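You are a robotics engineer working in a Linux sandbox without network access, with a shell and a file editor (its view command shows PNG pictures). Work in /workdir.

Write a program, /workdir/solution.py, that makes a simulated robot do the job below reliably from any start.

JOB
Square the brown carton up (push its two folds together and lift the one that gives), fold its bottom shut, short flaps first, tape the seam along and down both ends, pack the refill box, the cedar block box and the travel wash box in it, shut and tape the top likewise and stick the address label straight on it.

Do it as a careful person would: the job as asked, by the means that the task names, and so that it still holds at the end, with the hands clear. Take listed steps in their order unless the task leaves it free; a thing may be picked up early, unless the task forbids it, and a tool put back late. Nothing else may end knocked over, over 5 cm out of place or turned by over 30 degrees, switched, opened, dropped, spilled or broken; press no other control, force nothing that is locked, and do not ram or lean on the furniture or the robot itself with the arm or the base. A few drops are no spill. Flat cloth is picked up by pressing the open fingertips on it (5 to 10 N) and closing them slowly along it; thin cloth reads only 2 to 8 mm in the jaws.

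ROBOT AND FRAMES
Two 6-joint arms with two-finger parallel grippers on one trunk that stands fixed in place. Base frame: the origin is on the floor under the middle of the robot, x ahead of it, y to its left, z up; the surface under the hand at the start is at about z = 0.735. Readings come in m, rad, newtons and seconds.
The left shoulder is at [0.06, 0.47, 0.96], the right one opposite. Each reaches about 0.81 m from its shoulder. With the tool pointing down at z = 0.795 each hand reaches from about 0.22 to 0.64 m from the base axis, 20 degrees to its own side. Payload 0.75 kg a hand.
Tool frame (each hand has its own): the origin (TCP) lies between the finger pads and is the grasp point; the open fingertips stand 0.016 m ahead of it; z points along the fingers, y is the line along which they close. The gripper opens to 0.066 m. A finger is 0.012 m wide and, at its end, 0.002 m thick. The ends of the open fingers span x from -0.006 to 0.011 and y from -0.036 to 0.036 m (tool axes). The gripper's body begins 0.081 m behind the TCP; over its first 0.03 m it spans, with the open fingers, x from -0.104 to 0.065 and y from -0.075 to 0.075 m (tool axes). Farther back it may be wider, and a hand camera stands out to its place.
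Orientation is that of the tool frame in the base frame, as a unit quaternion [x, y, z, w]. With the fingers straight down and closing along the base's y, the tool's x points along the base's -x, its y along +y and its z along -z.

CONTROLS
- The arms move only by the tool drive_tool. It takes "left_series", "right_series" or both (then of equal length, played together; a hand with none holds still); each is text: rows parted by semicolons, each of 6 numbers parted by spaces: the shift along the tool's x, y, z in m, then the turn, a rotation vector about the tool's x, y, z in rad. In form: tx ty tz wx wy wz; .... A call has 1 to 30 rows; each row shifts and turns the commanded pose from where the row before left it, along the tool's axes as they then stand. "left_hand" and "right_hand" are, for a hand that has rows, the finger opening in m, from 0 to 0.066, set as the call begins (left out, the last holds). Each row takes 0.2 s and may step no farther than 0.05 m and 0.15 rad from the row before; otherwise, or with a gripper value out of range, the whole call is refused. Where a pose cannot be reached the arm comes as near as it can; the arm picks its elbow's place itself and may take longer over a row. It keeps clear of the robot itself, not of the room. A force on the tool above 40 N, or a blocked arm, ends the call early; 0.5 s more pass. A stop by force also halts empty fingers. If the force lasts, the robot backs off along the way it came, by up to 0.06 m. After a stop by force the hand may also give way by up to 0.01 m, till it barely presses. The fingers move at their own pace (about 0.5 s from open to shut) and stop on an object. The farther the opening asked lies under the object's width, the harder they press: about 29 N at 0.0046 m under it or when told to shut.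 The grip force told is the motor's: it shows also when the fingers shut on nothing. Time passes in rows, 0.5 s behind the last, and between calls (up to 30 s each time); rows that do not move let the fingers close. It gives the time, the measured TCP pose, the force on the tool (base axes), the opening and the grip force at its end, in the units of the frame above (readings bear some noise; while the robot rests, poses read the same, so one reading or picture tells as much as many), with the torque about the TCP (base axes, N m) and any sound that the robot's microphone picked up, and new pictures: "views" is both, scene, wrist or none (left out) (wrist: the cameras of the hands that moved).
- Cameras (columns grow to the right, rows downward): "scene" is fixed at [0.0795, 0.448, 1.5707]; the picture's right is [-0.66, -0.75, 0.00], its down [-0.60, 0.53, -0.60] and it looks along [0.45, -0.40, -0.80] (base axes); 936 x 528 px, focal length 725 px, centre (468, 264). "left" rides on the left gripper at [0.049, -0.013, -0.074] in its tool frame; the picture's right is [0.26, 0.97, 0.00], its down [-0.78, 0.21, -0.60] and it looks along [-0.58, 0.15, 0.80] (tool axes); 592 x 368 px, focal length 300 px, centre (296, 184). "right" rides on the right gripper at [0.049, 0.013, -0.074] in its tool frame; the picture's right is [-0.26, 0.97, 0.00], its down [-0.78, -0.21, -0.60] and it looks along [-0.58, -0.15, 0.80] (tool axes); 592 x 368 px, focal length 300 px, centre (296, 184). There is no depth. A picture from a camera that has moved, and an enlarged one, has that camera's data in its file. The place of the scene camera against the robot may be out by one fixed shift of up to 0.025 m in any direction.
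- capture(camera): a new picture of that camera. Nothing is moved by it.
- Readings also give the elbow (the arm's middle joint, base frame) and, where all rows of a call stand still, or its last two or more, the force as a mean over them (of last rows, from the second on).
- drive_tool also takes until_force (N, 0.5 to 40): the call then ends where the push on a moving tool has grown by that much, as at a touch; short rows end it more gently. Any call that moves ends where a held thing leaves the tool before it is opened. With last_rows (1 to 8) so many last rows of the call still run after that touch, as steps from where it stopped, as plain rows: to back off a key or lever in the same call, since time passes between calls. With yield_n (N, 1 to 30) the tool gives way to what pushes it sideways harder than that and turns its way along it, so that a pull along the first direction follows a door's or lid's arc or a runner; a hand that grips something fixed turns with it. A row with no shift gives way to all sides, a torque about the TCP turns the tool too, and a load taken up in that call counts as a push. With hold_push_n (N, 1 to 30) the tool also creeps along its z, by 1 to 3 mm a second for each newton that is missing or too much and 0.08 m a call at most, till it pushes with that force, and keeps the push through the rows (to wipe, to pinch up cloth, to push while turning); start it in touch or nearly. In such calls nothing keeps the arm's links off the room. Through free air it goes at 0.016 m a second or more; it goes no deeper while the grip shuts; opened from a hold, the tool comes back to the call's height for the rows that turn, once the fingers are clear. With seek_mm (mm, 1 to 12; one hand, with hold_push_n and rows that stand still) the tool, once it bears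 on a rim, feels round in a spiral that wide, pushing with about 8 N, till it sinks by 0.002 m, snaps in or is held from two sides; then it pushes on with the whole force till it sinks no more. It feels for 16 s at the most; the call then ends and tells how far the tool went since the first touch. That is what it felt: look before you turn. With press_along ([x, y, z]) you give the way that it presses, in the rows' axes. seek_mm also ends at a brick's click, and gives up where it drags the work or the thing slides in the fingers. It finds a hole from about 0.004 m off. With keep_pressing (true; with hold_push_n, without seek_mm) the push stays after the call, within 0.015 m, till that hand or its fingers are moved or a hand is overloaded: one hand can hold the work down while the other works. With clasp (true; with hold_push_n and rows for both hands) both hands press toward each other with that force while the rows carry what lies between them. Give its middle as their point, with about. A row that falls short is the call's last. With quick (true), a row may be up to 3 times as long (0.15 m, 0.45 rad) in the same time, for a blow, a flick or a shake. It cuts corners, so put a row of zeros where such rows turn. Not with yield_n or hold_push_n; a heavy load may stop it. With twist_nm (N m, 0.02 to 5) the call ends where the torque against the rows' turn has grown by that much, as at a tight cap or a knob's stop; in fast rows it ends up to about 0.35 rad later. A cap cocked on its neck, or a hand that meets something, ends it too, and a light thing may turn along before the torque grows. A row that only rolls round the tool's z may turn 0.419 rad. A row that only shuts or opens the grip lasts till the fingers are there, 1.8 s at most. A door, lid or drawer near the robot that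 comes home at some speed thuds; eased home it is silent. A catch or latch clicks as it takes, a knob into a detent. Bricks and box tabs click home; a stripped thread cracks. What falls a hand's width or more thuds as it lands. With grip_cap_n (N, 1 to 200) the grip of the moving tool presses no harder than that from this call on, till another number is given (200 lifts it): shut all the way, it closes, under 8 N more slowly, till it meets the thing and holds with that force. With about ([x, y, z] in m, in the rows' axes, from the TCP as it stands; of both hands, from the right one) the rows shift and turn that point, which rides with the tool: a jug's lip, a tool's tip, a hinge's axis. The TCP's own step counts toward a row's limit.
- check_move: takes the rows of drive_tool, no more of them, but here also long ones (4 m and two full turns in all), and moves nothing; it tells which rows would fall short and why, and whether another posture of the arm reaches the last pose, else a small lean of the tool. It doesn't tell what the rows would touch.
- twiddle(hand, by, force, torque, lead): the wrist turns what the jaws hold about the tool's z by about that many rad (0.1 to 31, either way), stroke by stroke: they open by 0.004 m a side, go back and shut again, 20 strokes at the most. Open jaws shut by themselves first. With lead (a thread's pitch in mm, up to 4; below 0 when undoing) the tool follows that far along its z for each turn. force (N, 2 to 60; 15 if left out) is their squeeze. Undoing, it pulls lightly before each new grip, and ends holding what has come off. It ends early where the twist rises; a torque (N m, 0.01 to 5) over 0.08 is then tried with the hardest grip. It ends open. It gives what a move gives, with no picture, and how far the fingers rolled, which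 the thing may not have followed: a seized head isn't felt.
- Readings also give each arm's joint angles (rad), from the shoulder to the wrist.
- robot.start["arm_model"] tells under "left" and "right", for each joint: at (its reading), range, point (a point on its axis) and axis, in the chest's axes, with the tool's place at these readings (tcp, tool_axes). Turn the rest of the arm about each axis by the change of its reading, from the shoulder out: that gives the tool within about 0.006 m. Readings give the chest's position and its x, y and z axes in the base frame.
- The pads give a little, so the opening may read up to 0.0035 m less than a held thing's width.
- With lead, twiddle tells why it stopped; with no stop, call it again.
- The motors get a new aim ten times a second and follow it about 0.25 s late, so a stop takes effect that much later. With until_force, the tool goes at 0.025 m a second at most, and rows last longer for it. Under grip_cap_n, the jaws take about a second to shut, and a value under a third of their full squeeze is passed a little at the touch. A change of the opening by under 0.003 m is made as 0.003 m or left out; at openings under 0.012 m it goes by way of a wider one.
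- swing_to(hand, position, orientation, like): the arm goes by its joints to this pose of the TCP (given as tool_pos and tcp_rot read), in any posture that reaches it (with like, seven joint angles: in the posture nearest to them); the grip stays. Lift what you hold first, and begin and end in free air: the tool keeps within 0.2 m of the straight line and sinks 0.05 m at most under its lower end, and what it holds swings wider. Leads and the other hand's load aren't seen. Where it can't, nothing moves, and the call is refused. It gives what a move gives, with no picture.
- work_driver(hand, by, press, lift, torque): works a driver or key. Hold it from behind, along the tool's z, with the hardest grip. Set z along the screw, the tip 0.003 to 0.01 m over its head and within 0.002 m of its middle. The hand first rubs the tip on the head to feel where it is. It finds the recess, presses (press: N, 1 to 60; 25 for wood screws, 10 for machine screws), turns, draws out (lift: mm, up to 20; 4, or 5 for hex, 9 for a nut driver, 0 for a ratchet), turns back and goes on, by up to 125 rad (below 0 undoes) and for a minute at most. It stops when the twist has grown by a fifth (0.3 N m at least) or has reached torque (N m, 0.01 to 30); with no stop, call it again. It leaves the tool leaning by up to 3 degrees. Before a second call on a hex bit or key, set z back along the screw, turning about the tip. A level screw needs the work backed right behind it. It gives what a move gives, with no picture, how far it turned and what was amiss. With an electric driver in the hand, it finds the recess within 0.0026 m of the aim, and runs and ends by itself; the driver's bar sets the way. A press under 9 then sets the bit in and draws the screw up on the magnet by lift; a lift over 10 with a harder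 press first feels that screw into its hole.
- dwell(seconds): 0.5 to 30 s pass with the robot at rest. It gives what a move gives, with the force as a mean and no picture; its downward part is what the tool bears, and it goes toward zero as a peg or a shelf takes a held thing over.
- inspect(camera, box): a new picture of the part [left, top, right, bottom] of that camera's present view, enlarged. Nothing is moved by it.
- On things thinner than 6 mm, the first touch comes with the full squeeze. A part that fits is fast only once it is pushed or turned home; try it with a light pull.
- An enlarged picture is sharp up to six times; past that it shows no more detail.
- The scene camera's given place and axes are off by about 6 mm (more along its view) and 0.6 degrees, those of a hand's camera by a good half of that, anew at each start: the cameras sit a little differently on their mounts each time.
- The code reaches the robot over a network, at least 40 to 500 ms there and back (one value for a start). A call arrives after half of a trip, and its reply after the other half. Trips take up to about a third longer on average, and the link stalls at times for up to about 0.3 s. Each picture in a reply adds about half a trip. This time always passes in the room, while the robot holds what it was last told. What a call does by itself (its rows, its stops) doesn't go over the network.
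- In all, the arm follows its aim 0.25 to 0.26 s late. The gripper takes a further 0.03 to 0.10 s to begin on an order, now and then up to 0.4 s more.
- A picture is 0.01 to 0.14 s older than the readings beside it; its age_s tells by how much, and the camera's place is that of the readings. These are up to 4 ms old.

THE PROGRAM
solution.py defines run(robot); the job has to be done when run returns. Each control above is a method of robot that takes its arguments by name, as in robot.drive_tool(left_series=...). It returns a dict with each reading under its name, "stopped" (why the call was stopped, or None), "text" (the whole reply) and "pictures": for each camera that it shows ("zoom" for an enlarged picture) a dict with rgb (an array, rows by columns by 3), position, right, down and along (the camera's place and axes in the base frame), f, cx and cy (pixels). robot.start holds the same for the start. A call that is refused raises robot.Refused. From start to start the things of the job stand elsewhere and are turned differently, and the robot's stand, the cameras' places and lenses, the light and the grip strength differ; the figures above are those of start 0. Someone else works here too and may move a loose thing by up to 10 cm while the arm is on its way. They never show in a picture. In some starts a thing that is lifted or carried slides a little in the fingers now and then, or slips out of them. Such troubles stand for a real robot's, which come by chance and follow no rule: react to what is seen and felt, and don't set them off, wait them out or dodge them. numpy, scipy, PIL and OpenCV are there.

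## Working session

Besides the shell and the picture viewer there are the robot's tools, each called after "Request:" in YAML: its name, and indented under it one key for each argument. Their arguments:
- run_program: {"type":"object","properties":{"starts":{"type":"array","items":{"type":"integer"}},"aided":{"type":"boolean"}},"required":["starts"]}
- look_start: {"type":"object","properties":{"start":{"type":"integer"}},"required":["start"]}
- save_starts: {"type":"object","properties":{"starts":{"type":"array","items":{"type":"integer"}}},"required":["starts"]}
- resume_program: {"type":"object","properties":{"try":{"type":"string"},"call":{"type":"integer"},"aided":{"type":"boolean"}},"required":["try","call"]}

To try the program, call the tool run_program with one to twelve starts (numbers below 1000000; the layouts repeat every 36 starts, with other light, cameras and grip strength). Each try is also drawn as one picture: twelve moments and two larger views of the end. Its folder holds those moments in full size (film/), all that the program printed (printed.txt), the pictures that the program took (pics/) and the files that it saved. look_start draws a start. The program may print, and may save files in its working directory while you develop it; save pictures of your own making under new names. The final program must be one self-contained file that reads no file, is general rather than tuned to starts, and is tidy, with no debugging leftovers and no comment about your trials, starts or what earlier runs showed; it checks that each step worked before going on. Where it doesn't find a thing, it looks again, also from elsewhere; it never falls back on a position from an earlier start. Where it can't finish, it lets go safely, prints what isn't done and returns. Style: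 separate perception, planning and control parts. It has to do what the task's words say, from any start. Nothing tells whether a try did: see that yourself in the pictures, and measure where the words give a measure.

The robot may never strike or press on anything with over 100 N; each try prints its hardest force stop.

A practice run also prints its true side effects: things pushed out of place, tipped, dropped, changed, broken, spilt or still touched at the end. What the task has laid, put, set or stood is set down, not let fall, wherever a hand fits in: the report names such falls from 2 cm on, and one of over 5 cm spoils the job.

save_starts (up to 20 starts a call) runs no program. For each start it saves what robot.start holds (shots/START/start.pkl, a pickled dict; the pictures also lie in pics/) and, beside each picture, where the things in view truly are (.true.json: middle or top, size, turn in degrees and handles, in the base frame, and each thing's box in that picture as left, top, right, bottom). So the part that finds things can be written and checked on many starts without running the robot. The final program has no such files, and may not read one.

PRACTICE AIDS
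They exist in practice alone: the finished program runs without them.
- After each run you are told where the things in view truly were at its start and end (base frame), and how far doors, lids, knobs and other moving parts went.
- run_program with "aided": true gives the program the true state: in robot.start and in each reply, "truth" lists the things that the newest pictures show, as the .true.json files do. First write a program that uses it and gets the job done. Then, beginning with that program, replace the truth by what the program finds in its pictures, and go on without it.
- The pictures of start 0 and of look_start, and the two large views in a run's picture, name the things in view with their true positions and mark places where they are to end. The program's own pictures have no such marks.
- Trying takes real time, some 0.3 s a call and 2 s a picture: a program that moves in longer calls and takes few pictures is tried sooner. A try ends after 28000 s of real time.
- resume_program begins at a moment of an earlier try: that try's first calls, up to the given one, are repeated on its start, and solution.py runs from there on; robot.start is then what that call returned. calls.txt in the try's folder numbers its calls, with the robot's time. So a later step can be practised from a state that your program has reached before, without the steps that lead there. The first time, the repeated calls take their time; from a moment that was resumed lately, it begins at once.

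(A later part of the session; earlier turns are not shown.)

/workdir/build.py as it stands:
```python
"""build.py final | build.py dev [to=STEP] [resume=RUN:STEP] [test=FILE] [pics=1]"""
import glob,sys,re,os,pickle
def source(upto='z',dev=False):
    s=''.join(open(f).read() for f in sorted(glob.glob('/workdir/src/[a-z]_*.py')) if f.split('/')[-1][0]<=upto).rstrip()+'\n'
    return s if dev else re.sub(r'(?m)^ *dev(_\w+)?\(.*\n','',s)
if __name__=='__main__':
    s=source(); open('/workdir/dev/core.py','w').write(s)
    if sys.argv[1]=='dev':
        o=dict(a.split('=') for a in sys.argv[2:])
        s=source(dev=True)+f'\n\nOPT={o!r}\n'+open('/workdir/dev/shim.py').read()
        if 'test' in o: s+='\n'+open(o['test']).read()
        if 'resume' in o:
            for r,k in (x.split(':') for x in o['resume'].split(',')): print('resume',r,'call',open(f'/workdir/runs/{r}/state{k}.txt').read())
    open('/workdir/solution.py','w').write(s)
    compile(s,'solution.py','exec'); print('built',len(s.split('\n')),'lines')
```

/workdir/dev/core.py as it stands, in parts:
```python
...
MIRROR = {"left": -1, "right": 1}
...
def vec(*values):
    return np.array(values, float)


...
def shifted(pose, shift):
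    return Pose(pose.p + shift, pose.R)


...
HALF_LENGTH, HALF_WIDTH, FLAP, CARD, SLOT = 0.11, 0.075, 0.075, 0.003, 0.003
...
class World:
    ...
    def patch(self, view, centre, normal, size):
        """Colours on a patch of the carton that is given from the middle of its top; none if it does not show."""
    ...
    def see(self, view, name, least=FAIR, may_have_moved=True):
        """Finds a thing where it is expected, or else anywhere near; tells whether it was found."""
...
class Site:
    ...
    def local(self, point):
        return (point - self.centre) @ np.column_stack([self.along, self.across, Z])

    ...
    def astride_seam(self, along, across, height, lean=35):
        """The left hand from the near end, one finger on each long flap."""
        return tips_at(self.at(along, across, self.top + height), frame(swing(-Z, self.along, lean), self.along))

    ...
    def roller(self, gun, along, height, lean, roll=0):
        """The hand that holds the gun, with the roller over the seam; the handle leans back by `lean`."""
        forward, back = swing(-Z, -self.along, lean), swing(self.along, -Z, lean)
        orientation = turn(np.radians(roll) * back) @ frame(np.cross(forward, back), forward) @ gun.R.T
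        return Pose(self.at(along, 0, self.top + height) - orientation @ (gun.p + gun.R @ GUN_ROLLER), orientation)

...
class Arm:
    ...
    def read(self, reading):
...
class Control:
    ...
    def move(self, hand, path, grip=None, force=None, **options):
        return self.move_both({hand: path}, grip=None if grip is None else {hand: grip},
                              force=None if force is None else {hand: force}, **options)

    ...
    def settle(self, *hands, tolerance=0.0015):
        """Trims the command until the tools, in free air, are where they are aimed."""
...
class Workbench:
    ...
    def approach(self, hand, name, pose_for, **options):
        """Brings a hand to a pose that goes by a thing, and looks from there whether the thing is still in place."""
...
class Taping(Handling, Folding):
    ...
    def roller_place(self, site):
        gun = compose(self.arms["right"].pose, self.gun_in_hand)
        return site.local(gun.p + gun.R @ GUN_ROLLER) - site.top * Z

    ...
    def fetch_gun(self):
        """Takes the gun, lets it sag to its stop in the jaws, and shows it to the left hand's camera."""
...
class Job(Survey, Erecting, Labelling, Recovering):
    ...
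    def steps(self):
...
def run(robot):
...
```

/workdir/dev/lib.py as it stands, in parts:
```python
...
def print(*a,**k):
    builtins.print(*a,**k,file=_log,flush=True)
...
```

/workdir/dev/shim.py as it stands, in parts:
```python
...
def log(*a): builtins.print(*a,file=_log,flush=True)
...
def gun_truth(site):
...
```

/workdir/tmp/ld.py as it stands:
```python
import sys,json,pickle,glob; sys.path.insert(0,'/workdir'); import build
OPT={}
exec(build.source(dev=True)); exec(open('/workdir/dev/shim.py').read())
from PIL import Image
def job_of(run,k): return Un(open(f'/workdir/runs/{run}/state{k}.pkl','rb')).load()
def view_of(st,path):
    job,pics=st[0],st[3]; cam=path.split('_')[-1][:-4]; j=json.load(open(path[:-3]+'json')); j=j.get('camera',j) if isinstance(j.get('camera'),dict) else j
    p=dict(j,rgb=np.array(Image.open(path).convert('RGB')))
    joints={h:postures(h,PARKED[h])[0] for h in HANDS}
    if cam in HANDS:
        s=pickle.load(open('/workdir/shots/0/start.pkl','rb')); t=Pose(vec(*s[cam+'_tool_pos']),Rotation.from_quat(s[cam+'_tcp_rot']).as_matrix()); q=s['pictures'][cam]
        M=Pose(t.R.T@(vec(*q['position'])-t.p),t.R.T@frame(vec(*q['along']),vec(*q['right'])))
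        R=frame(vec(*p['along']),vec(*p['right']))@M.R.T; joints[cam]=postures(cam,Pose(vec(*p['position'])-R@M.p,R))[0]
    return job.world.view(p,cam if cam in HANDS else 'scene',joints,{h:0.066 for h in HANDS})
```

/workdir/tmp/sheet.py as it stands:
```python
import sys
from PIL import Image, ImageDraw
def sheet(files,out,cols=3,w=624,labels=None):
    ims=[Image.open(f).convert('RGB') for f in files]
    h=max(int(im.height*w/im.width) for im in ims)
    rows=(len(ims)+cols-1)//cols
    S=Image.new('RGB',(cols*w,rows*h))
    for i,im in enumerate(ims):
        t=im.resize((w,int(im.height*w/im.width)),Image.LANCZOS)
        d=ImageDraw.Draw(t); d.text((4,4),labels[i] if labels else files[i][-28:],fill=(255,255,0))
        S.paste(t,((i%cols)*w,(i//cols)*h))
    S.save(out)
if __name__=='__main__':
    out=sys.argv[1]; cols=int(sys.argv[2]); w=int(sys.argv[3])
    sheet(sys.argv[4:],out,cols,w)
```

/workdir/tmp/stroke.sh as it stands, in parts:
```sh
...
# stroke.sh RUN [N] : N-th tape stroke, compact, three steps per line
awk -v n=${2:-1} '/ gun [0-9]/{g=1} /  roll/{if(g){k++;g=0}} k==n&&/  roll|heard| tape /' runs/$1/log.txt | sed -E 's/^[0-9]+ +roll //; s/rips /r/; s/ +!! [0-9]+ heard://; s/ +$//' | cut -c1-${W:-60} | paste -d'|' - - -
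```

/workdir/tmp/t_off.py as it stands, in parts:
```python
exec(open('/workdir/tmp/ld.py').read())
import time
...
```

View /workdir/tmp/s1.png

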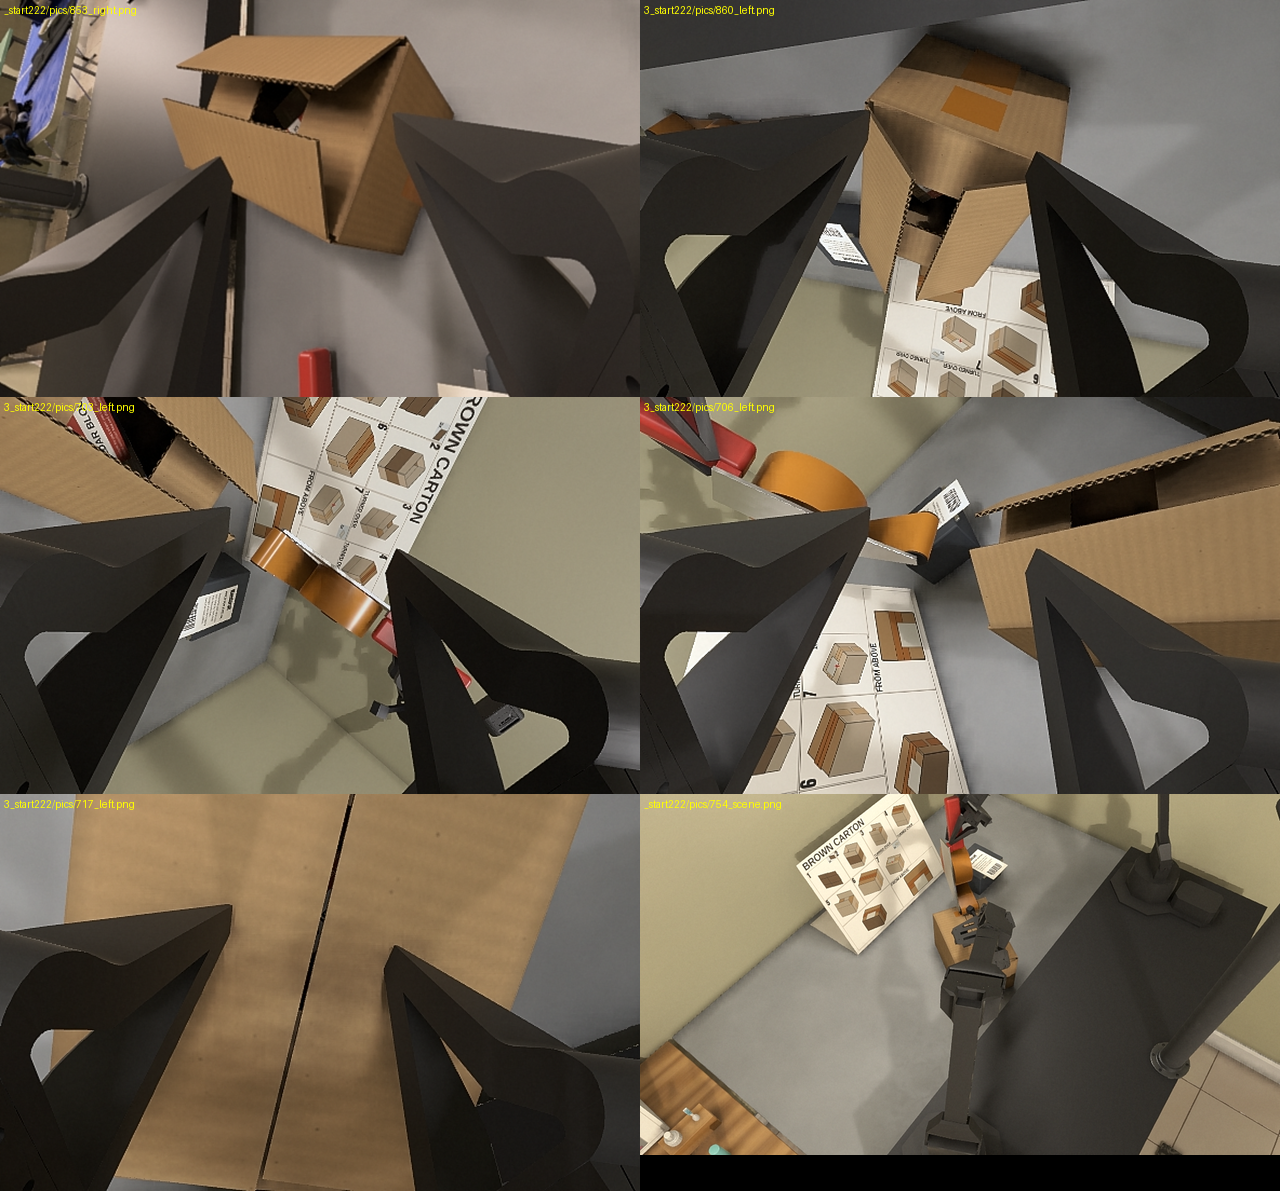

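```bash
cd /workdir && cat > tmp/tapeviews.py <<'E'
import sys,re,glob,subprocess
fs=[]
for a in sys.argv[1:]:
    run,*ks=a.split(':'); L=[l for l in open(f'/workdir/runs/{run}/log.txt') if ' taped ' in l]
    for k in ks: fs+=glob.glob('/workdir/runs/%s/fits/%04d_*.jpg'%(run,int(L[int(k)].split()[0])))
subprocess.run(['python3','/workdir/tmp/sheet.py','/workdir/tmp/s1.png','3','520',*fs])
E
python3 tmp/tapeviews.py 092_start221:0:1:2:3 092_start236:2:3 092_start232:1:5 092_start225:3
```

```text
(no output)
```

View /workdir/tmp/s1.png

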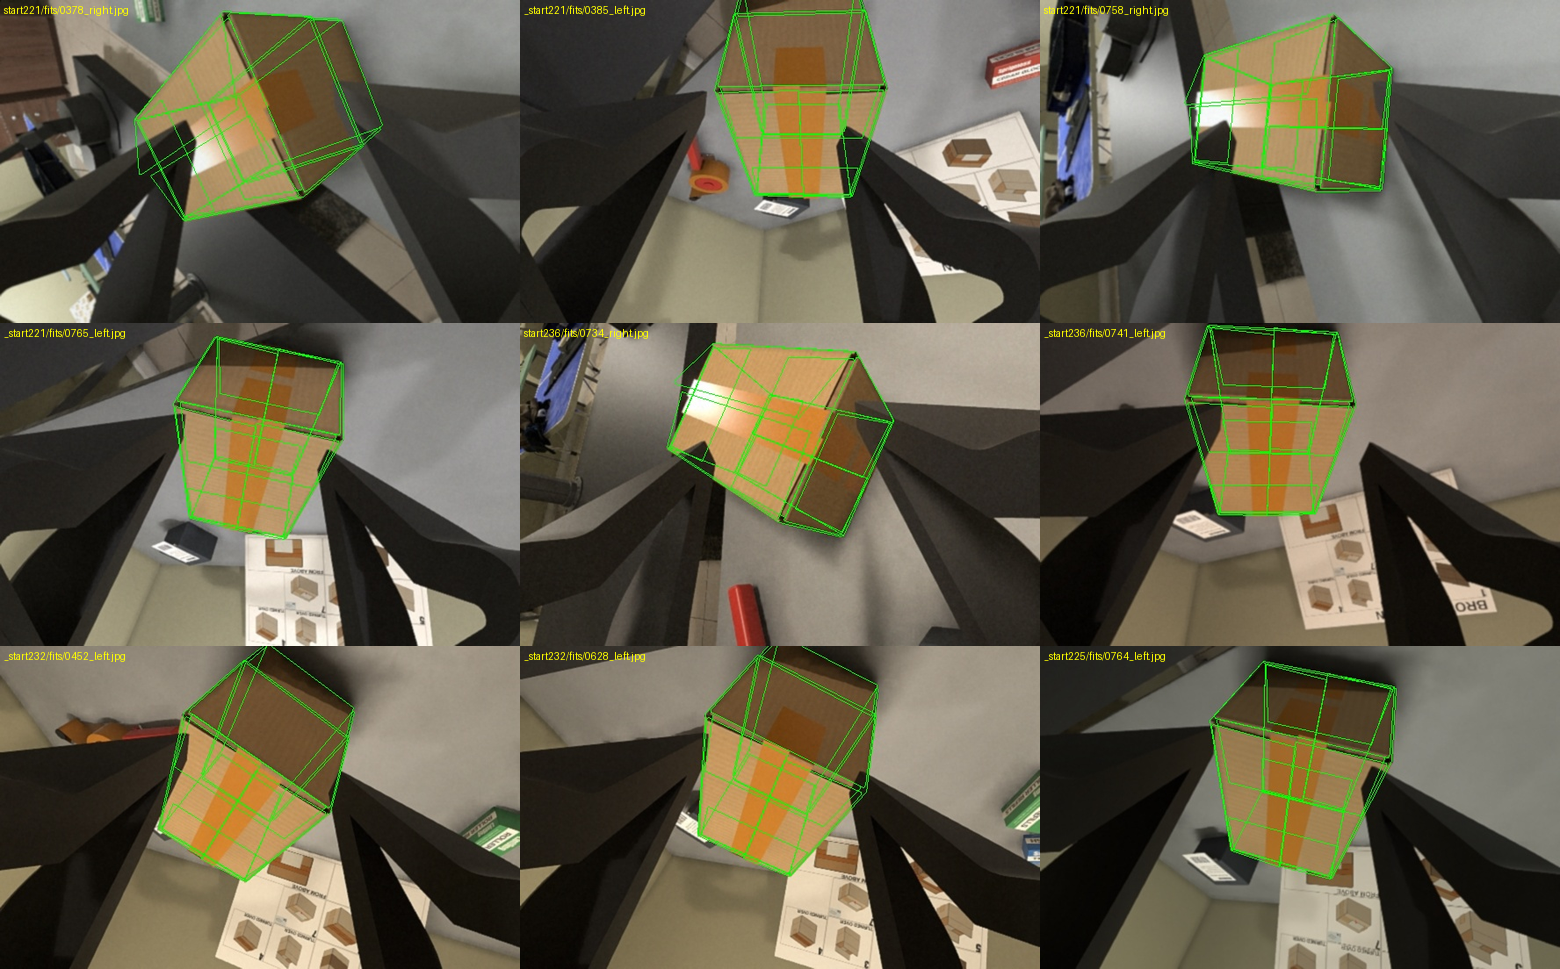

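```bash
cd /workdir && cat > tmp/t_ends.py <<'E'
exec(open('/workdir/tmp/ld.py').read())
import re
def profile(w,view,end):
    o=''
    for z in np.arange(-0.002,-0.085,-0.003):
        def red(a):
            c=w.patch(view,vec(end*(HALF_LENGTH+CARD),a,z),end*X,vec(0.001,0.02)); return None if c is None else np.median(c[:,0]/2-c[:,1])
        m,*s=(red(a) for a in (0,-.05,.05)); s=[x for x in s if x is not None]
        o+=' ' if m is None or not s else '#' if m-np.mean(s)>0.08 else '.'
    return o
for d in sorted(sum((glob.glob('/workdir/runs/'+a+'*') for a in sys.argv[1:]),[])):
    run=d.split('/')[-1]; L=open(d+'/log.txt').read().split('\n')
    fits=sorted(glob.glob(d+'/fits/*_left.jpg')+glob.glob(d+'/fits/*_right.jpg')); 
    for k in (6,11):
        if not os.path.exists(f'{d}/state{k}.pkl'): continue
        st=job_of(run,k); w=st[0].world; SPY=namedtuple('S','n truth')(0,st[2]); i=[j for j,l in enumerate(L) if l.startswith(f'=== {k} ')][0]
        calls=[int(l.split()[0]) for l in L[:i] if ' taped ' in l][-2:]; o=[]
        for c in calls:
            f=glob.glob('%s/fits/%04d_*.jpg'%(d,c))[0]; cam=f.split('_')[-1][:-4]; ref=cv2.imread(f)[::8,::8].astype(float)
            cands=[p for p in glob.glob(f'{d}/pics/*_{cam}.png') if -5<int(p.split('/')[-1].split('_')[0])-c<200]
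            p=min(cands,key=lambda p: np.abs(cv2.imread(p)[::8,::8]-ref).mean())
            v=view_of(st,p); w.see(v,'carton'); o.append(cam[0]+' '+profile(w,v,MIRROR[cam]))
        print(run[-3:],k,[l for l in L[:i] if re.match(r'\d+ tape ',l)][-1][:14].ljust(14),' | '.join(o))
E
timeout 550 python3 tmp/t_ends.py 092_start
```

```text
216 6 386 tape 17 1  r #####################....... | l #####################.......
216 11 841 tape 17 2  r ############################ | l #####################.....##
221 6 358 tape 17 1  r #####################....... | l #####################.......
221 11 738 tape 20 3  r ####################.....### | l #####################....###
222 6 351 tape 17 1  r #####################....... | l #####################.......
225 6 365 tape 17 1  r ################............ | l #####################.......
225 11 736 tape 20 3  r #####################....... | l #####################.....##
227 6 589 tape 16 1  r #####################....... | l #####################.......
227 11 960 tape 19 3  r ##############...........#.. | l #####################.....##
228 6 656 tape 16 1  r #####################....... | l #####################.......
228 11 1035 tape 18 1 r #####################.....## | l #####################.....##
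230 6 386 tape 18 1  r ####################........ | l #####################.......
230 11 932 tape 18 2  r ####################.....### | l #####################.....##
231 6 406 tape 18 1  r #####################....... | l #####################.......
231 11 826 tape 17 1  r #####################.....## | l #####################.....##
232 6 600 tape 17 1  r #####################....... | l ####################........
232 11 1543 tape 18 2 r ####################.....### | l #####################.....##
233 6 425 tape 17 1  r ####################........ | l #####################.......
233 11 826 tape 18 1  r ####################.....### | l #####################....###
236 6 323 tape 17 1  r ####################........ | l #####################.......
236 11 714 tape 16 1  r ####################.....### | l ###############...........##
238 6 349 tape 18 1  r ####################........ | l ####################........
238 11 759 tape 18 1  r #####################.....## | l #####################.....##
```

```bash
cd /workdir && cat > tmp/t_lat.py <<'E'
def test(job,steps):
    c=job.control; a=job.arms['right']
    def go(site,lat,s,h,lean,roll=1.5,show=True,**o):
        k=len(c.sounds); c.move('right',shifted(site.roller(job.gun_in_hand,s,h,lean,roll),lat*site.across),**{'speed':0.008,'turning':0.06,**o})
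        if show: log(SPY.n,'  %d %d %d'%(1000*s,1000*h,lean),(1000*job.roller_place(site)).round().astype(int),'P',site.local(site.centre+a.push).round(1),'w%.1f'%(1000*a.opening),gun_truth(site),' '.join(c.sounds[k:]).upper())
    def top(site,lat,force=7,roll=1.5,under=0.003):
        log('TOP lat',lat,'force',force,'roll',roll)
        go(site,lat,0.085,0.035,13,roll,False,speed=0.02); c.settle('right'); go(site,lat,0.085,0.013,13,roll,speed=0.005)
        for s in (0.085,0.085,0.06,0.035,0.01):
            go(site,lat,s,np.clip(job.roller_place(site)[2]-under,-0.015,0.025),13,roll,force=-force*Z)
        go(site,lat,0.01,0.03,13,roll,False,force=NO_FORCE); go(site,lat,0.13,0.05,13,roll,speed=0.02)
    def wall(site,lat,aim=0.086):
        log('WALL lat',lat,'aim',aim)
        go(site,lat,0.155,0.045,18,3,False,speed=0.02); go(site,lat,0.15,-0.04,32,1.5,False,speed=0.02); c.settle('right')
        for h in (-0.04,-0.025,-0.01,0.002): go(site,lat,aim,h,39)
        go(site,lat,0.15,0,32,1.5,False); go(site,lat,0.16,0.08,18,speed=0.02)
    def f():
        job.fetch_gun()
        job.approach('left','carton',lambda: job.site().astride_seam(-0.06,0,0.08,25),grip=0.055)
        site=job.site(); c.move('left',site.astride_seam(-0.06,0,0.03,25)); c.settle('left')
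        c.move('left',site.astride_seam(-0.06,0,0.001,25),speed=0.006,force=-20*Z,hold=2); c.sounds.clear()
        for lat in (0,-0.008,-0.014,-0.02,0.008,0.014,0.02,0.026): top(site,lat)
        for force,under in ((0,0.001),(2,0.001),(4,0.001)): top(site,0,force,1.5,under)
        for roll in (-6,9): top(site,0,7,roll)
        for aim in (0.112,0.102): wall(site,0,aim)
        for lat in (0,-0.008,-0.016,0.008,0.016): wall(site,lat)
    return steps[:12]+[('lat',f)]
E
python3 build.py dev resume=092_start221:11 gun=1 tries=1 test=tmp/t_lat.py
```

```text
resume 092_start221 call 765
built 3128 lines
```

Request:
resume_program:
  try: "092_start221"
  call: 765
  aided: true

```text
start 221: the program ran to its end; ended at 1414 s after 340 calls; force stops 0; side effects: parcel back top is still touched; parcel front top is still touched; parcel gun is still touched; picture: runs/094_start221/film.png
truly, at the start (base frame, m): brown carton middle [0.415, -0.023, 0.737], turned -72.0 degrees; refill box middle [0.394, 0.371, 0.755], turned 20.0 degrees; brown carton inside top [0.358, -0.042, 0.813], turned -72.0 degrees; cedar block box middle [0.527, 0.172, 0.75], turned 64.0 degrees; travel wash box middle [0.322, 0.2, 0.752], turned 141.0 degrees; address label middle [0.664, -0.396, 0.81], turned -69.0 degrees; brown carton front bottom flap middle [0.316, -0.055, 0.737], turned to 0.0 degrees (shut 90.0, open 0.0); brown carton left bottom flap middle [0.309, -0.021, 0.743], turned to 0.0 degrees (shut 90.0, open 0.0); brown carton left wall middle [0.404, 0.01, 0.743], turned to 2.0 degrees (shut 90.0, open 0.0); brown carton back bottom flap middle [0.363, -0.198, 0.746], turned to 0.0 degrees (shut 90.0, open 0.0); brown carton left top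 flap middle [0.499, 0.042, 0.743], turned to 0.0 degrees (shut 90.0, open 0.0); brown carton back wall middle [0.462, -0.165, 0.746], turned to 178.0 degrees (shut 90.0, open 0.0); brown carton front top flap middle [0.514, 0.01, 0.737], turned to 0.0 degrees (shut 90.0, open 0.0); brown carton back top flap middle [0.56, -0.133, 0.746], turned to 0.0 degrees (shut 90.0, open 0.0); red tape gun middle [0.431, -0.437, 0.764], turned -49.0 degrees
truly, at the end (base frame, m): brown carton middle [0.317, -0.072, 0.802], turned 147.0 degrees; address label middle [0.664, -0.396, 0.81], turned -69.0 degrees; brown carton right top flap middle [0.294, 0.036, 0.863], turned to 91.9 degrees (shut 90.0, open 0.0); brown carton back top flap middle [0.374, 0.029, 0.868], turned to 90.4 degrees (shut 90.0, open 0.0); brown carton front top flap middle [0.338, -0.04, 0.868], turned to 90.4 degrees (shut 90.0, open 0.0); brown carton right wall middle [0.261, 0.055, 0.802], turned to 87.4 degrees (shut 90.0, open 0.0); red tape gun middle [0.564, -0.131, 1.043], turned 140.0 degrees; brown carton back wall middle [0.394, 0.061, 0.802], turned to 92.6 degrees (shut 90.0, open 0.0); carton leaflet middle [0.811, -0.004, 0.868], turned -93.0 degrees; label feeder middle [0.688, -0.387, 0.772], turned -69.0 degrees
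truly, parts that move: brown carton front bottom flap turns from 90 (shut) to 0 (open) degrees: 0 at the start, -3 to 90.4 on the way, 90 at the end; brown carton left bottom flap turns from 90 (shut) to 0 (open) degrees: 0 at the start, 0 to 157.8 on the way, 89.7 at the end; brown carton left wall turns from 90 (shut) to 0 (open) degrees: 2 at the start, 2 to 135 on the way, 87.4 at the end; brown carton back bottom flap turns from 90 (shut) to 0 (open) degrees: 0 at the start, -9.8 to 90.4 on the way, 90 at the end; brown carton left top flap turns from 90 (shut) to 0 (open) degrees: 0 at the start, 0 to 156.4 on the way, 91.2 at the end; brown carton back wall turns from 90 (shut) to 0 (open) degrees: 178 at the start, 45 to 178 on the way, 92.6 at the end; brown carton front top flap turns from 90 (shut) to 0 (open) degrees: 0 at the start, -6.2 to 90.4 on the way, 90.4 at the end; brown carton back top flap turns from 90 (shut) to 0 (open) degrees: 0 at the start, -2 to 90.4 on the way, 90.4 at the end
ALL DONE
```

```bash
cd /workdir && grep -vE ' see |heard' runs/094_start221/log.txt | sed -E 's/^[0-9]+ +//; s/ +/ /g; s/roller //; s/\[ /[/g' | cut -c1-130
```

```text
gun 21.9 [1.1 -0.2 -1.4] 
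held gun 1 [-0.2 -0.5 -1.7 -3.9 -11.4 -4.1] [2.3 1.9 2.1 16.8 8.7 27.9] 
held gun 2 [-1.7 -1.5 -1.4 -0.9 -10.6 2.1] [1.4 1.7 1.8 16.4 8.5 15.5] 
TOP lat 0 force 7 roll 1.5
85 13 13 [87 2 13] P [-0.4 -5.2 4.4] w21.7 | gam 12 roll 3 tilt 92 (89 6 12) c(1 3 -0) 
85 10 13 [87 0 10] P [-0.3 -5.8 -1.1] w21.7 | gam 12 roll 2 tilt 92 (87 3 10) c(1 3 -0) RIP
85 6 13 [87 0 10] P [-0.3 -4.3 -2.6] w21.7 | gam 12 roll 2 tilt 92 (87 3 10) c(1 3 -0) 
60 6 13 [65 -1 9] P [-0.8 -0.4 -6.8] w21.7 | gam 12 roll 2 tilt 92 (65 2 9) c(1 3 -0) RIP
35 6 13 [40 0 10] P [-0.6 -3.6 -3.9] w21.7 | gam 13 roll 2 tilt 92 (37 1 11) c(1 3 -0) RIP
10 6 13 [16 0 9] P [-0.7 -2.3 -4.7] w21.7 | gam 13 roll 1 tilt 92 (15 -1 10) c(1 3 -0) RIP
130 50 13 [134 1 51] P [-1.1 -4.7 3.1] w21.7 | gam 13 roll 2 tilt 92 (132 2 53) c(1 3 -0) SNAP
TOP lat -0.008 force 7 roll 1.5
85 13 13 [84 -8 14] P [0. -1.8 1.4] w21.7 | gam 13 roll 2 tilt 92 (84 -5 14) c(1 3 -0) 
85 10 13 [85 -12 9] P [0.1 -0.5 -3.7] w21.7 | gam 12 roll 1 tilt 91 (86 -10 9) c(1 3 -0) 
85 6 13 [83 -6 8] P [-0.1 -6.3 -3.4] w21.9 | gam 14 roll 0 tilt 90 (80 -10 9) c(1 3 -0) 
60 4 13 [63 -11 7] P [-0.5 0.4 -6.9] w21.9 | gam 13 roll -1 tilt 90 (60 -17 9) c(1 3 -0) 
35 4 13 [38 -10 8] P [-0.6 -1.1 -6. ] w21.9 | gam 14 roll -0 tilt 90 (34 -15 10) c(1 3 -0) 
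10 4 13 [14 -11 8] P [-0.6 0.3 -6.3] w21.9 | gam 13 roll -1 tilt 90 (11 -18 9) c(1 3 -0) 
130 50 13 [132 -10 51] P [-0.7 -2.4 1.2] w21.7 | gam 14 roll 1 tilt 90 (129 -11 53) c(1 3 -0) 
TOP lat -0.014 force 7 roll 1.5
85 13 13 [84 -13 14] P [-0.2 -3.8 1.8] w21.7 | gam 14 roll 1 tilt 91 (82 -15 15) c(1 3 -0) 
85 10 13 [84 -17 9] P [-0. -2.4 -4. ] w21.7 | gam 14 roll -0 tilt 90 (81 -20 10) c(1 3 -0) 
85 5 13 [83 -12 7] P [-0.2 -5.7 -4.7] w21.9 | gam 15 roll 0 tilt 90 (78 -17 10) c(1 3 -0) 
60 4 13 [65 -15 7] P [-1. -1.9 -6.3] w21.9 | gam 14 roll -0 tilt 90 (61 -21 10) c(1 3 -0) 
35 4 13 [39 -16 7] P [-0.6 -1.3 -5.6] w21.9 | gam 13 roll -1 tilt 90 (36 -23 9) c(1 3 -0) 
10 4 13 [14 -16 7] P [-0.6 -1.2 -5.7] w21.9 | gam 13 roll -1 tilt 90 (11 -24 8) c(1 3 -0) 
130 50 13 [129 -14 52] P [-0.1 -1.7 0.2] w21.7 | gam 13 roll 0 tilt 90 (129 -17 53) c(1 3 -0) 
TOP lat -0.02 force 7 roll 1.5
85 13 13 [83 -19 16] P [0.3 -0.4 0.3] w21.7 | gam 14 roll 1 tilt 91 (81 -20 18) c(1 3 -0) 
85 13 13 [85 -25 9] P [0.2 -3.2 0.1] w21.7 | gam 13 roll -0 tilt 90 (84 -27 10) c(1 3 -0) 
85 5 13 [82 -20 8] P [0.2 -2.4 -5.4] w21.9 | gam 14 roll -0 tilt 90 (80 -24 9) c(1 3 -0) 
60 4 13 [63 -23 7] P [-0.6 1.2 -7.9] w21.9 | gam 14 roll -1 tilt 89 (60 -29 9) c(1 3 -0) 
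35 4 13 [38 -21 7] P [-0.6 -3.4 -5.1] w21.9 | gam 14 roll -0 tilt 90 (35 -27 9) c(1 3 -0) 
10 4 13 [14 -21 7] P [-0.4 -2.5 -4.9] w21.9 | gam 14 roll -0 tilt 90 (10 -27 10) c(1 3 -0) 
130 50 13 [130 -21 51] P [-0.5 -1.7 -0.4] w21.7 | gam 14 roll 1 tilt 90 (128 -22 52) c(1 3 -0) 
TOP lat 0.008 force 7 roll 1.5
85 13 13 [86 10 9] P [-0.5 -5.7 3.2] w21.7 | gam 13 roll 0 tilt 90 (85 7 9) c(1 3 -0) 
85 5 13 [88 11 7] P [-1.1 -1.8 -11.2] w21.9 | gam 15 roll 0 tilt 90 (84 5 9) c(1 3 -0) RIP
85 4 13 [88 11 6] P [-1.2 -2.9 -10.7] w22.0 | gam 15 roll 0 tilt 90 (82 6 9) c(1 3 -0) 
60 3 13 [65 8 6] P [-1. -1.7 -7.5] w22.0 | gam 15 roll 1 tilt 90 (58 5 9) c(1 3 -0) RIP
35 2 13 [41 9 6] P [-0.9 -1.1 -7.1] w22.0 | gam 15 roll 0 tilt 90 (34 3 9) c(1 3 -0) RIP
10 2 13 [15 9 5] P [-0.8 -3.6 -6.6] w22.0 | gam 15 roll 0 tilt 90 (6 3 10) c(1 3 -0) RIP
130 50 13 [134 6 48] P [-0.9 -0.7 -0.4] w21.7 | gam 13 roll 1 tilt 91 (133 7 49) c(1 3 -0) SNAP
TOP lat 0.014 force 7 roll 1.5
85 13 13 [85 16 16] P [-0.1 -0.2 -1.6] w21.7 | gam 13 roll 1 tilt 91 (85 15 16) c(1 3 -0) 
85 12 13 [87 11 9] P [-0.2 -2.1 -3. ] w21.7 | gam 13 roll 1 tilt 91 (84 13 10) c(1 3 -0) RIP
85 5 13 [86 13 8] P [-0.1 0.3 -6.6] w21.7 | gam 13 roll 0 tilt 91 (84 11 9) c(1 3 -0) 
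60 5 13 [67 13 8] P [-1.2 1.5 -9.2] w21.7 | gam 13 roll 0 tilt 90 (65 9 9) c(1 3 -0) RIP
35 5 13 [41 13 8] P [-1. 1.2 -8.4] w21.7 | gam 13 roll -0 tilt 90 (39 8 9) c(1 3 -0) RIP
10 5 13 [16 14 8] P [-1.1 -1.7 -7.1] w21.7 | gam 13 roll 0 tilt 91 (14 8 9) c(1 3 -0) RIP
130 50 13 [134 14 53] P [-0.8 -1.2 -0.3] w21.7 | gam 14 roll -0 tilt 90 (130 9 56) c(1 3 -0) SNAP
TOP lat 0.02 force 7 roll 1.5
85 13 13 [85 19 13] P [-0.1 2.5 -2.6] w21.7 | gam 14 roll -0 tilt 90 (83 16 14) c(1 3 -0) 
85 9 13 [86 16 8] P [-0. 1.6 -6.8] w21.7 | gam 13 roll -1 tilt 90 (83 12 9) c(1 3 -0) RIP
85 5 13 [85 17 8] P [-0. 1.7 -6.7] w21.7 | gam 13 roll 0 tilt 90 (83 15 9) c(1 3 -0) 
60 5 13 [65 18 8] P [-0.9 -0.4 -7.2] w21.7 | gam 13 roll 0 tilt 90 (62 15 9) c(1 3 -0) RIP
35 5 13 [40 17 8] P [-0.8 -0.4 -6.6] w21.7 | gam 13 roll -0 tilt 90 (39 12 9) c(1 3 -0) RIP
10 5 13 [13 17 8] P [-0.7 1.7 -9.3] w21.7 | gam 14 roll -0 tilt 90 (10 12 10) c(1 3 -0) RIP
130 50 13 [132 18 53] P [-0.8 -2.9 1.5] w21.7 | gam 14 roll 1 tilt 90 (130 17 55) c(1 3 -0) SNAP
TOP lat 0.026 force 7 roll 1.5
85 13 13 [84 27 14] P [0.1 -2. 1.6] w21.7 | gam 14 roll -0 tilt 90 (81 23 16) c(1 3 -0) 
85 11 13 [83 22 8] P [0.1 -3.3 -2. ] w21.7 | gam 13 roll -0 tilt 90 (82 20 9) c(1 3 -0) 
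85 5 13 [82 24 8] P [0.2 -2.1 -4.8] w21.7 | gam 14 roll -0 tilt 90 (79 21 10) c(1 3 -0) 
60 5 13 [65 24 8] P [-0.8 0.7 -7.9] w21.7 | gam 13 roll 0 tilt 90 (62 20 9) c(1 3 -0) 
35 4 13 [40 23 8] P [-0.7 0.9 -7. ] w21.7 | gam 13 roll 0 tilt 90 (37 20 9) c(1 3 -0) RIP
10 4 13 [14 24 8] P [-0.5 -2.2 -5.8] w21.7 | gam 13 roll 0 tilt 90 (12 19 9) c(1 3 -0) RIP
130 50 13 [132 25 53] P [-1. -5.5 3.2] w21.7 | gam 13 roll 0 tilt 90 (130 21 54) c(1 3 -0) SNAP
TOP lat 0 force 0 roll 1.5
85 13 13 [84 0 14] P [0. -1.6 0.3] w21.7 | gam 14 roll -0 tilt 90 (82 -4 15) c(1 3 -0) 
85 12 13 [84 0 12] P [-0. -2.7 1. ] w21.7 | gam 14 roll -0 tilt 90 (82 -4 14) c(1 3 -0) 
85 11 13 [84 1 12] P [-0.1 -3.7 1.7] w21.7 | gam 14 roll 0 tilt 90 (80 -2 14) c(1 3 -0) 
60 11 13 [60 0 12] P [-0.1 0.6 -1. ] w21.7 | gam 14 roll -0 tilt 90 (58 -4 14) c(1 3 -0) 
35 11 13 [35 0 12] P [-0.1 -1.1 0.6] w21.7 | gam 13 roll 0 tilt 90 (34 -3 13) c(1 3 -0) 
10 10 13 [10 0 12] P [-0.2 1.4 -1.6] w21.7 | gam 13 roll 0 tilt 90 (9 -3 13) c(1 3 -0) 
130 50 13 [131 -2 53] P [-0.6 -1.7 0.1] w21.7 | gam 14 roll -0 tilt 90 (128 -6 55) c(1 3 -0) 
TOP lat 0 force 2 roll 1.5
85 13 13 [84 0 14] P [0.1 -0.1 -0.6] w21.7 | gam 14 roll -0 tilt 90 (83 -3 15) c(1 3 -0) 
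85 12 13 [85 -3 10] P [-0.1 -2.1 0.9] w21.7 | gam 13 roll 0 tilt 90 (83 -4 10) c(1 3 -0) 
85 8 13 [85 -1 8] P [-0.1 -2.1 -0. ] w21.7 | gam 13 roll -1 tilt 90 (83 -6 9) c(1 3 -0) 
60 7 13 [61 -1 8] P [-0.3 0.3 -3.2] w21.7 | gam 14 roll -0 tilt 90 (59 -5 10) c(1 3 -0) 
35 7 13 [36 -2 9] P [-0.2 0.4 -2.7] w21.7 | gam 13 roll 0 tilt 90 (35 -4 9) c(1 3 -0) 
10 7 13 [11 -1 8] P [-0.1 -0.2 -1.6] w21.7 | gam 13 roll -1 tilt 90 (9 -7 9) c(1 3 -0) 
130 50 13 [133 -2 53] P [-0.9 -0.8 -1.1] w21.7 | gam 13 roll 0 tilt 90 (132 -5 53) c(1 3 -0) 
TOP lat 0 force 4 roll 1.5
85 13 13 [85 1 14] P [-0.2 -3.4 1.8] w21.7 | gam 13 roll 0 tilt 90 (84 -2 15) c(1 3 -0) 
85 13 13 [86 -5 10] P [-0. -0.8 -0.2] w21.7 | gam 13 roll -1 tilt 89 (83 -8 11) c(1 3 -0) 
85 8 13 [83 -1 9] P [-0.1 -3.4 -2.1] w21.7 | gam 14 roll -0 tilt 90 (81 -4 10) c(1 3 -0) RIP
60 7 13 [62 -2 8] P [-0.5 0.1 -4.7] w21.7 | gam 13 roll -0 tilt 90 (61 -7 9) c(1 3 -0) RIP
35 7 13 [36 -2 8] P [-0.2 1.8 -5. ] w21.7 | gam 13 roll -0 tilt 90 (36 -6 9) c(1 3 -0) RIP
10 7 13 [12 -2 8] P [-0.4 2.1 -5.9] w21.7 | gam 13 roll 0 tilt 90 (11 -5 9) c(1 3 -0) 
130 50 13 [132 -2 53] P [-0.8 -2.1 -0.1] w21.7 | gam 14 roll -0 tilt 90 (129 -5 55) c(1 3 -0) SNAP
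TOP lat 0 force 7 roll -6
85 13 13 [86 1 10] P [-0.1 1.1 -2.2] w21.7 | gam 13 roll -8 tilt 82 (86 -2 11) c(1 3 -0) 
85 7 13 [85 0 9] P [-0.1 1.5 -9. ] w21.7 | gam 14 roll -7 tilt 83 (83 -2 11) c(1 3 -0) RIP
85 6 13 [85 0 9] P [-0.1 1.1 -9. ] w21.7 | gam 13 roll -7 tilt 83 (84 -1 10) c(1 3 -0) 
60 6 13 [65 1 9] P [-1.3 1.8 -11.8] w21.7 | gam 14 roll -7 tilt 83 (63 -3 12) c(1 3 -0) RIP
35 6 13 [41 1 9] P [-1.3 2.6 -11.5] w21.7 | gam 13 roll -7 tilt 83 (39 -2 11) c(1 3 -0) RIP
10 5 13 [16 1 9] P [-1.3 3.1 -11.6] w21.7 | gam 13 roll -8 tilt 82 (13 -5 11) c(1 3 -0) RIP
130 50 13 [132 -3 47] P [-0.8 -2.8 2.4] w21.7 | gam 13 roll -8 tilt 82 (131 -5 50) c(1 3 -0) SNAP
TOP lat 0 force 7 roll 9
85 13 13 [84 0 15] P [-0. -0.1 -0.7] w21.7 | gam 14 roll 7 tilt 97 (83 -4 16) c(1 3 -0) 
85 12 13 [83 -2 11] P [0.1 -0.3 -7. ] w21.7 | gam 14 roll 7 tilt 97 (82 -5 12) c(1 3 -0) RIP
85 8 13 [81 0 11] P [0.1 -0.7 -9. ] w21.7 | gam 14 roll 7 tilt 97 (80 -5 11) c(1 3 -0) 
60 7 13 [63 -2 10] P [-0.9 -1.7 -7.3] w21.9 | gam 14 roll 8 tilt 97 (58 -7 12) c(1 3 -0) RIP
35 6 13 [38 -2 10] P [-0.8 2.2 -9.4] w21.9 | gam 14 roll 8 tilt 97 (34 -6 12) c(1 3 -0) RIP
10 7 13 [14 -2 10] P [-0.8 2. -8.6] w21.9 | gam 14 roll 7 tilt 97 (11 -7 11) c(1 3 -0) RIP
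130 50 13 [130 -1 50] P [-0.4 -1.3 0.4] w21.7 | gam 13 roll 7 tilt 97 (129 -6 50) c(1 3 -0) SNAP
WALL lat 0 aim 0.112
112 -40 39 [126 1 -44] P [-2. -1.2 2. ] w21.9 | gam 36 roll -0 tilt 90 (128 -4 -49) c(1 3 -0) 
112 -25 39 [125 -1 -34] P [-2.2 -1.1 1.9] w21.9 | gam 36 roll -0 tilt 90 (128 -5 -39) c(1 3 -0) RIP
112 -10 39 [124 -2 -19] P [-2.1 -0.9 1.8] w21.9 | gam 36 roll -0 tilt 90 (128 -5 -24) c(1 3 -0) 
112 2 39 [124 -2 -6] P [-2. 0.2 0.8] w21.9 | gam 37 roll -1 tilt 90 (127 -6 -11) c(1 3 -0) 
160 80 18 [158 0 77] P [0.2 -1.7 1.7] w21.7 | gam 16 roll -0 tilt 90 (163 -2 75) c(1 3 -0) SNAP
WALL lat 0 aim 0.102
102 -40 39 [123 -1 -48] P [-3.5 -0.8 1.5] w22.0 | gam 34 roll 1 tilt 90 (129 -4 -56) c(1 3 -0) RIP
102 -25 39 [120 -1 -34] P [-3.5 -1.1 0.9] w22.2 | gam 34 roll 1 tilt 90 (127 -3 -44) c(1 3 -0) 
102 -10 39 [120 -2 -19] P [-3.3 -0.1 0.5] w22.2 | gam 34 roll 0 tilt 90 (128 -6 -28) c(1 3 -0) RIP
102 2 39 [120 -2 -7] P [-3.5 -1.7 1.5] w22.2 | gam 34 roll 0 tilt 90 (128 -6 -18) c(1 3 -0) RIP
160 80 18 [159 0 72] P [-0.6 -5.5 3.9] w21.9 | gam 17 roll 1 tilt 91 (162 4 71) c(1 3 -0) SNAP
WALL lat 0 aim 0.086
86 -40 39 [113 -1 -47] P [-5. 0.4 -0.4] w23.2 | gam 31 roll 3 tilt 92 (128 2 -66) c(1 3 -0) RIP
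86 -25 39 [113 -1 -35] P [-5.2 -2.5 1.3] w23.4 | gam 31 roll 3 tilt 92 (127 2 -54) c(1 3 -0) 
86 -10 39 [113 -1 -20] P [-5.1 -2.6 1.6] w23.4 | gam 30 roll 3 tilt 92 (128 -1 -39) c(1 3 -0) RIP
86 2 39 [113 -1 -8] P [-5.1 -3.3 1.9] w23.4 | gam 30 roll 3 tilt 92 (128 -1 -27) c(1 3 -0) 
160 80 18 [158 0 82] P [0.3 0.8 -1.2] w21.7 | gam 17 roll 2 tilt 92 (160 4 77) c(1 3 -0) SNAP
WALL lat -0.008 aim 0.086
86 -40 39 [114 -9 -48] P [-5.3 -0.6 0.3] w23.4 | gam 31 roll 3 tilt 93 (127 -6 -68) c(1 3 -0) RIP
86 -25 39 [111 -9 -33] P [-5.1 -0.2 -0.6] w23.6 | gam 30 roll 3 tilt 93 (127 -8 -55) c(1 3 -0) 
86 -10 39 [111 -9 -20] P [-4.9 -2.6 1.6] w23.6 | gam 29 roll 2 tilt 93 (129 -9 -43) c(1 3 -0) 
86 2 39 [111 -9 -8] P [-4.6 -0.2 0.6] w23.6 | gam 30 roll 2 tilt 93 (128 -8 -31) c(1 3 -0) 
160 80 18 [158 -8 76] P [-0.6 -4.2 2. ] w21.7 | gam 17 roll 1 tilt 91 (161 -6 69) c(1 3 -0) SNAP
WALL lat -0.016 aim 0.086
86 -40 39 [113 -17 -47] P [-5.1 -0.5 0.2] w23.4 | gam 30 roll 2 tilt 93 (128 -18 -72) c(1 3 -0) 
86 -25 39 [112 -18 -34] P [-4.9 1. -0.6] w23.6 | gam 30 roll 2 tilt 93 (127 -18 -59) c(1 3 -0) 
86 -10 39 [112 -17 -19] P [-5. -2.1 1.3] w23.6 | gam 29 roll 2 tilt 93 (127 -18 -45) c(1 3 -0) 
86 2 39 [112 -16 -8] P [-5.2 -3.6 1.7] w23.6 | gam 29 roll 2 tilt 93 (128 -17 -34) c(1 3 -0) 
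160 80 18 [159 -16 79] P [-0.1 -1.7 0.8] w22.0 | gam 16 roll 1 tilt 91 (165 -17 67) c(1 3 -0) 
WALL lat 0.008 aim 0.086
86 -40 39 [114 8 -48] P [-4.8 -2.7 2.2] w23.2 | gam 29 roll 2 tilt 93 (128 5 -76) c(1 3 -0) RIP SNAP RIP
86 -25 39 [112 7 -34] P [-4.5 -0.4 0.8] w23.4 | gam 29 roll 2 tilt 93 (128 5 -63) c(1 3 -0) SNAP RIP
86 -10 39 [112 7 -21] P [-4.6 -2.6 2.3] w23.4 | gam 29 roll 2 tilt 93 (127 4 -49) c(1 3 -0) 
86 2 39 [112 6 -10] P [-4.6 -1.9 2.2] w23.4 | gam 29 roll 2 tilt 93 (127 4 -38) c(1 3 -0) RIP
160 80 18 [157 9 78] P [-1.6 -12.3 7. ] w21.9 | gam 16 roll 3 tilt 93 (160 12 65) c(1 3 -0) SNAP
WALL lat 0.016 aim 0.086
86 -40 39 [115 15 -48] P [-4.8 -0.5 1.3] w23.2 | gam 30 roll 3 tilt 94 (127 15 -77) c(1 3 -0) RIP SNAP RIP
86 -25 39 [114 15 -35] P [-4.9 -2.1 1.5] w23.2 | gam 30 roll 3 tilt 94 (127 15 -64) c(1 3 -0) SNAP RIP
86 -10 39 [114 15 -21] P [-4.9 -1.8 1.6] w23.2 | gam 29 roll 3 tilt 94 (127 16 -51) c(1 3 -0) 
86 2 39 [114 14 -10] P [-4.7 -0.3 0.9] w23.2 | gam 30 roll 3 tilt 94 (126 15 -38) c(1 3 -0) RIP
160 80 18 [152 9 68] P [-2.2 -20.2 14.2] w21.9 | gam 17 roll 2 tilt 93 (155 15 50) c(1 3 -0) SNAP
=== 12 lat done: call 1105 t 1414 cpu 4
```

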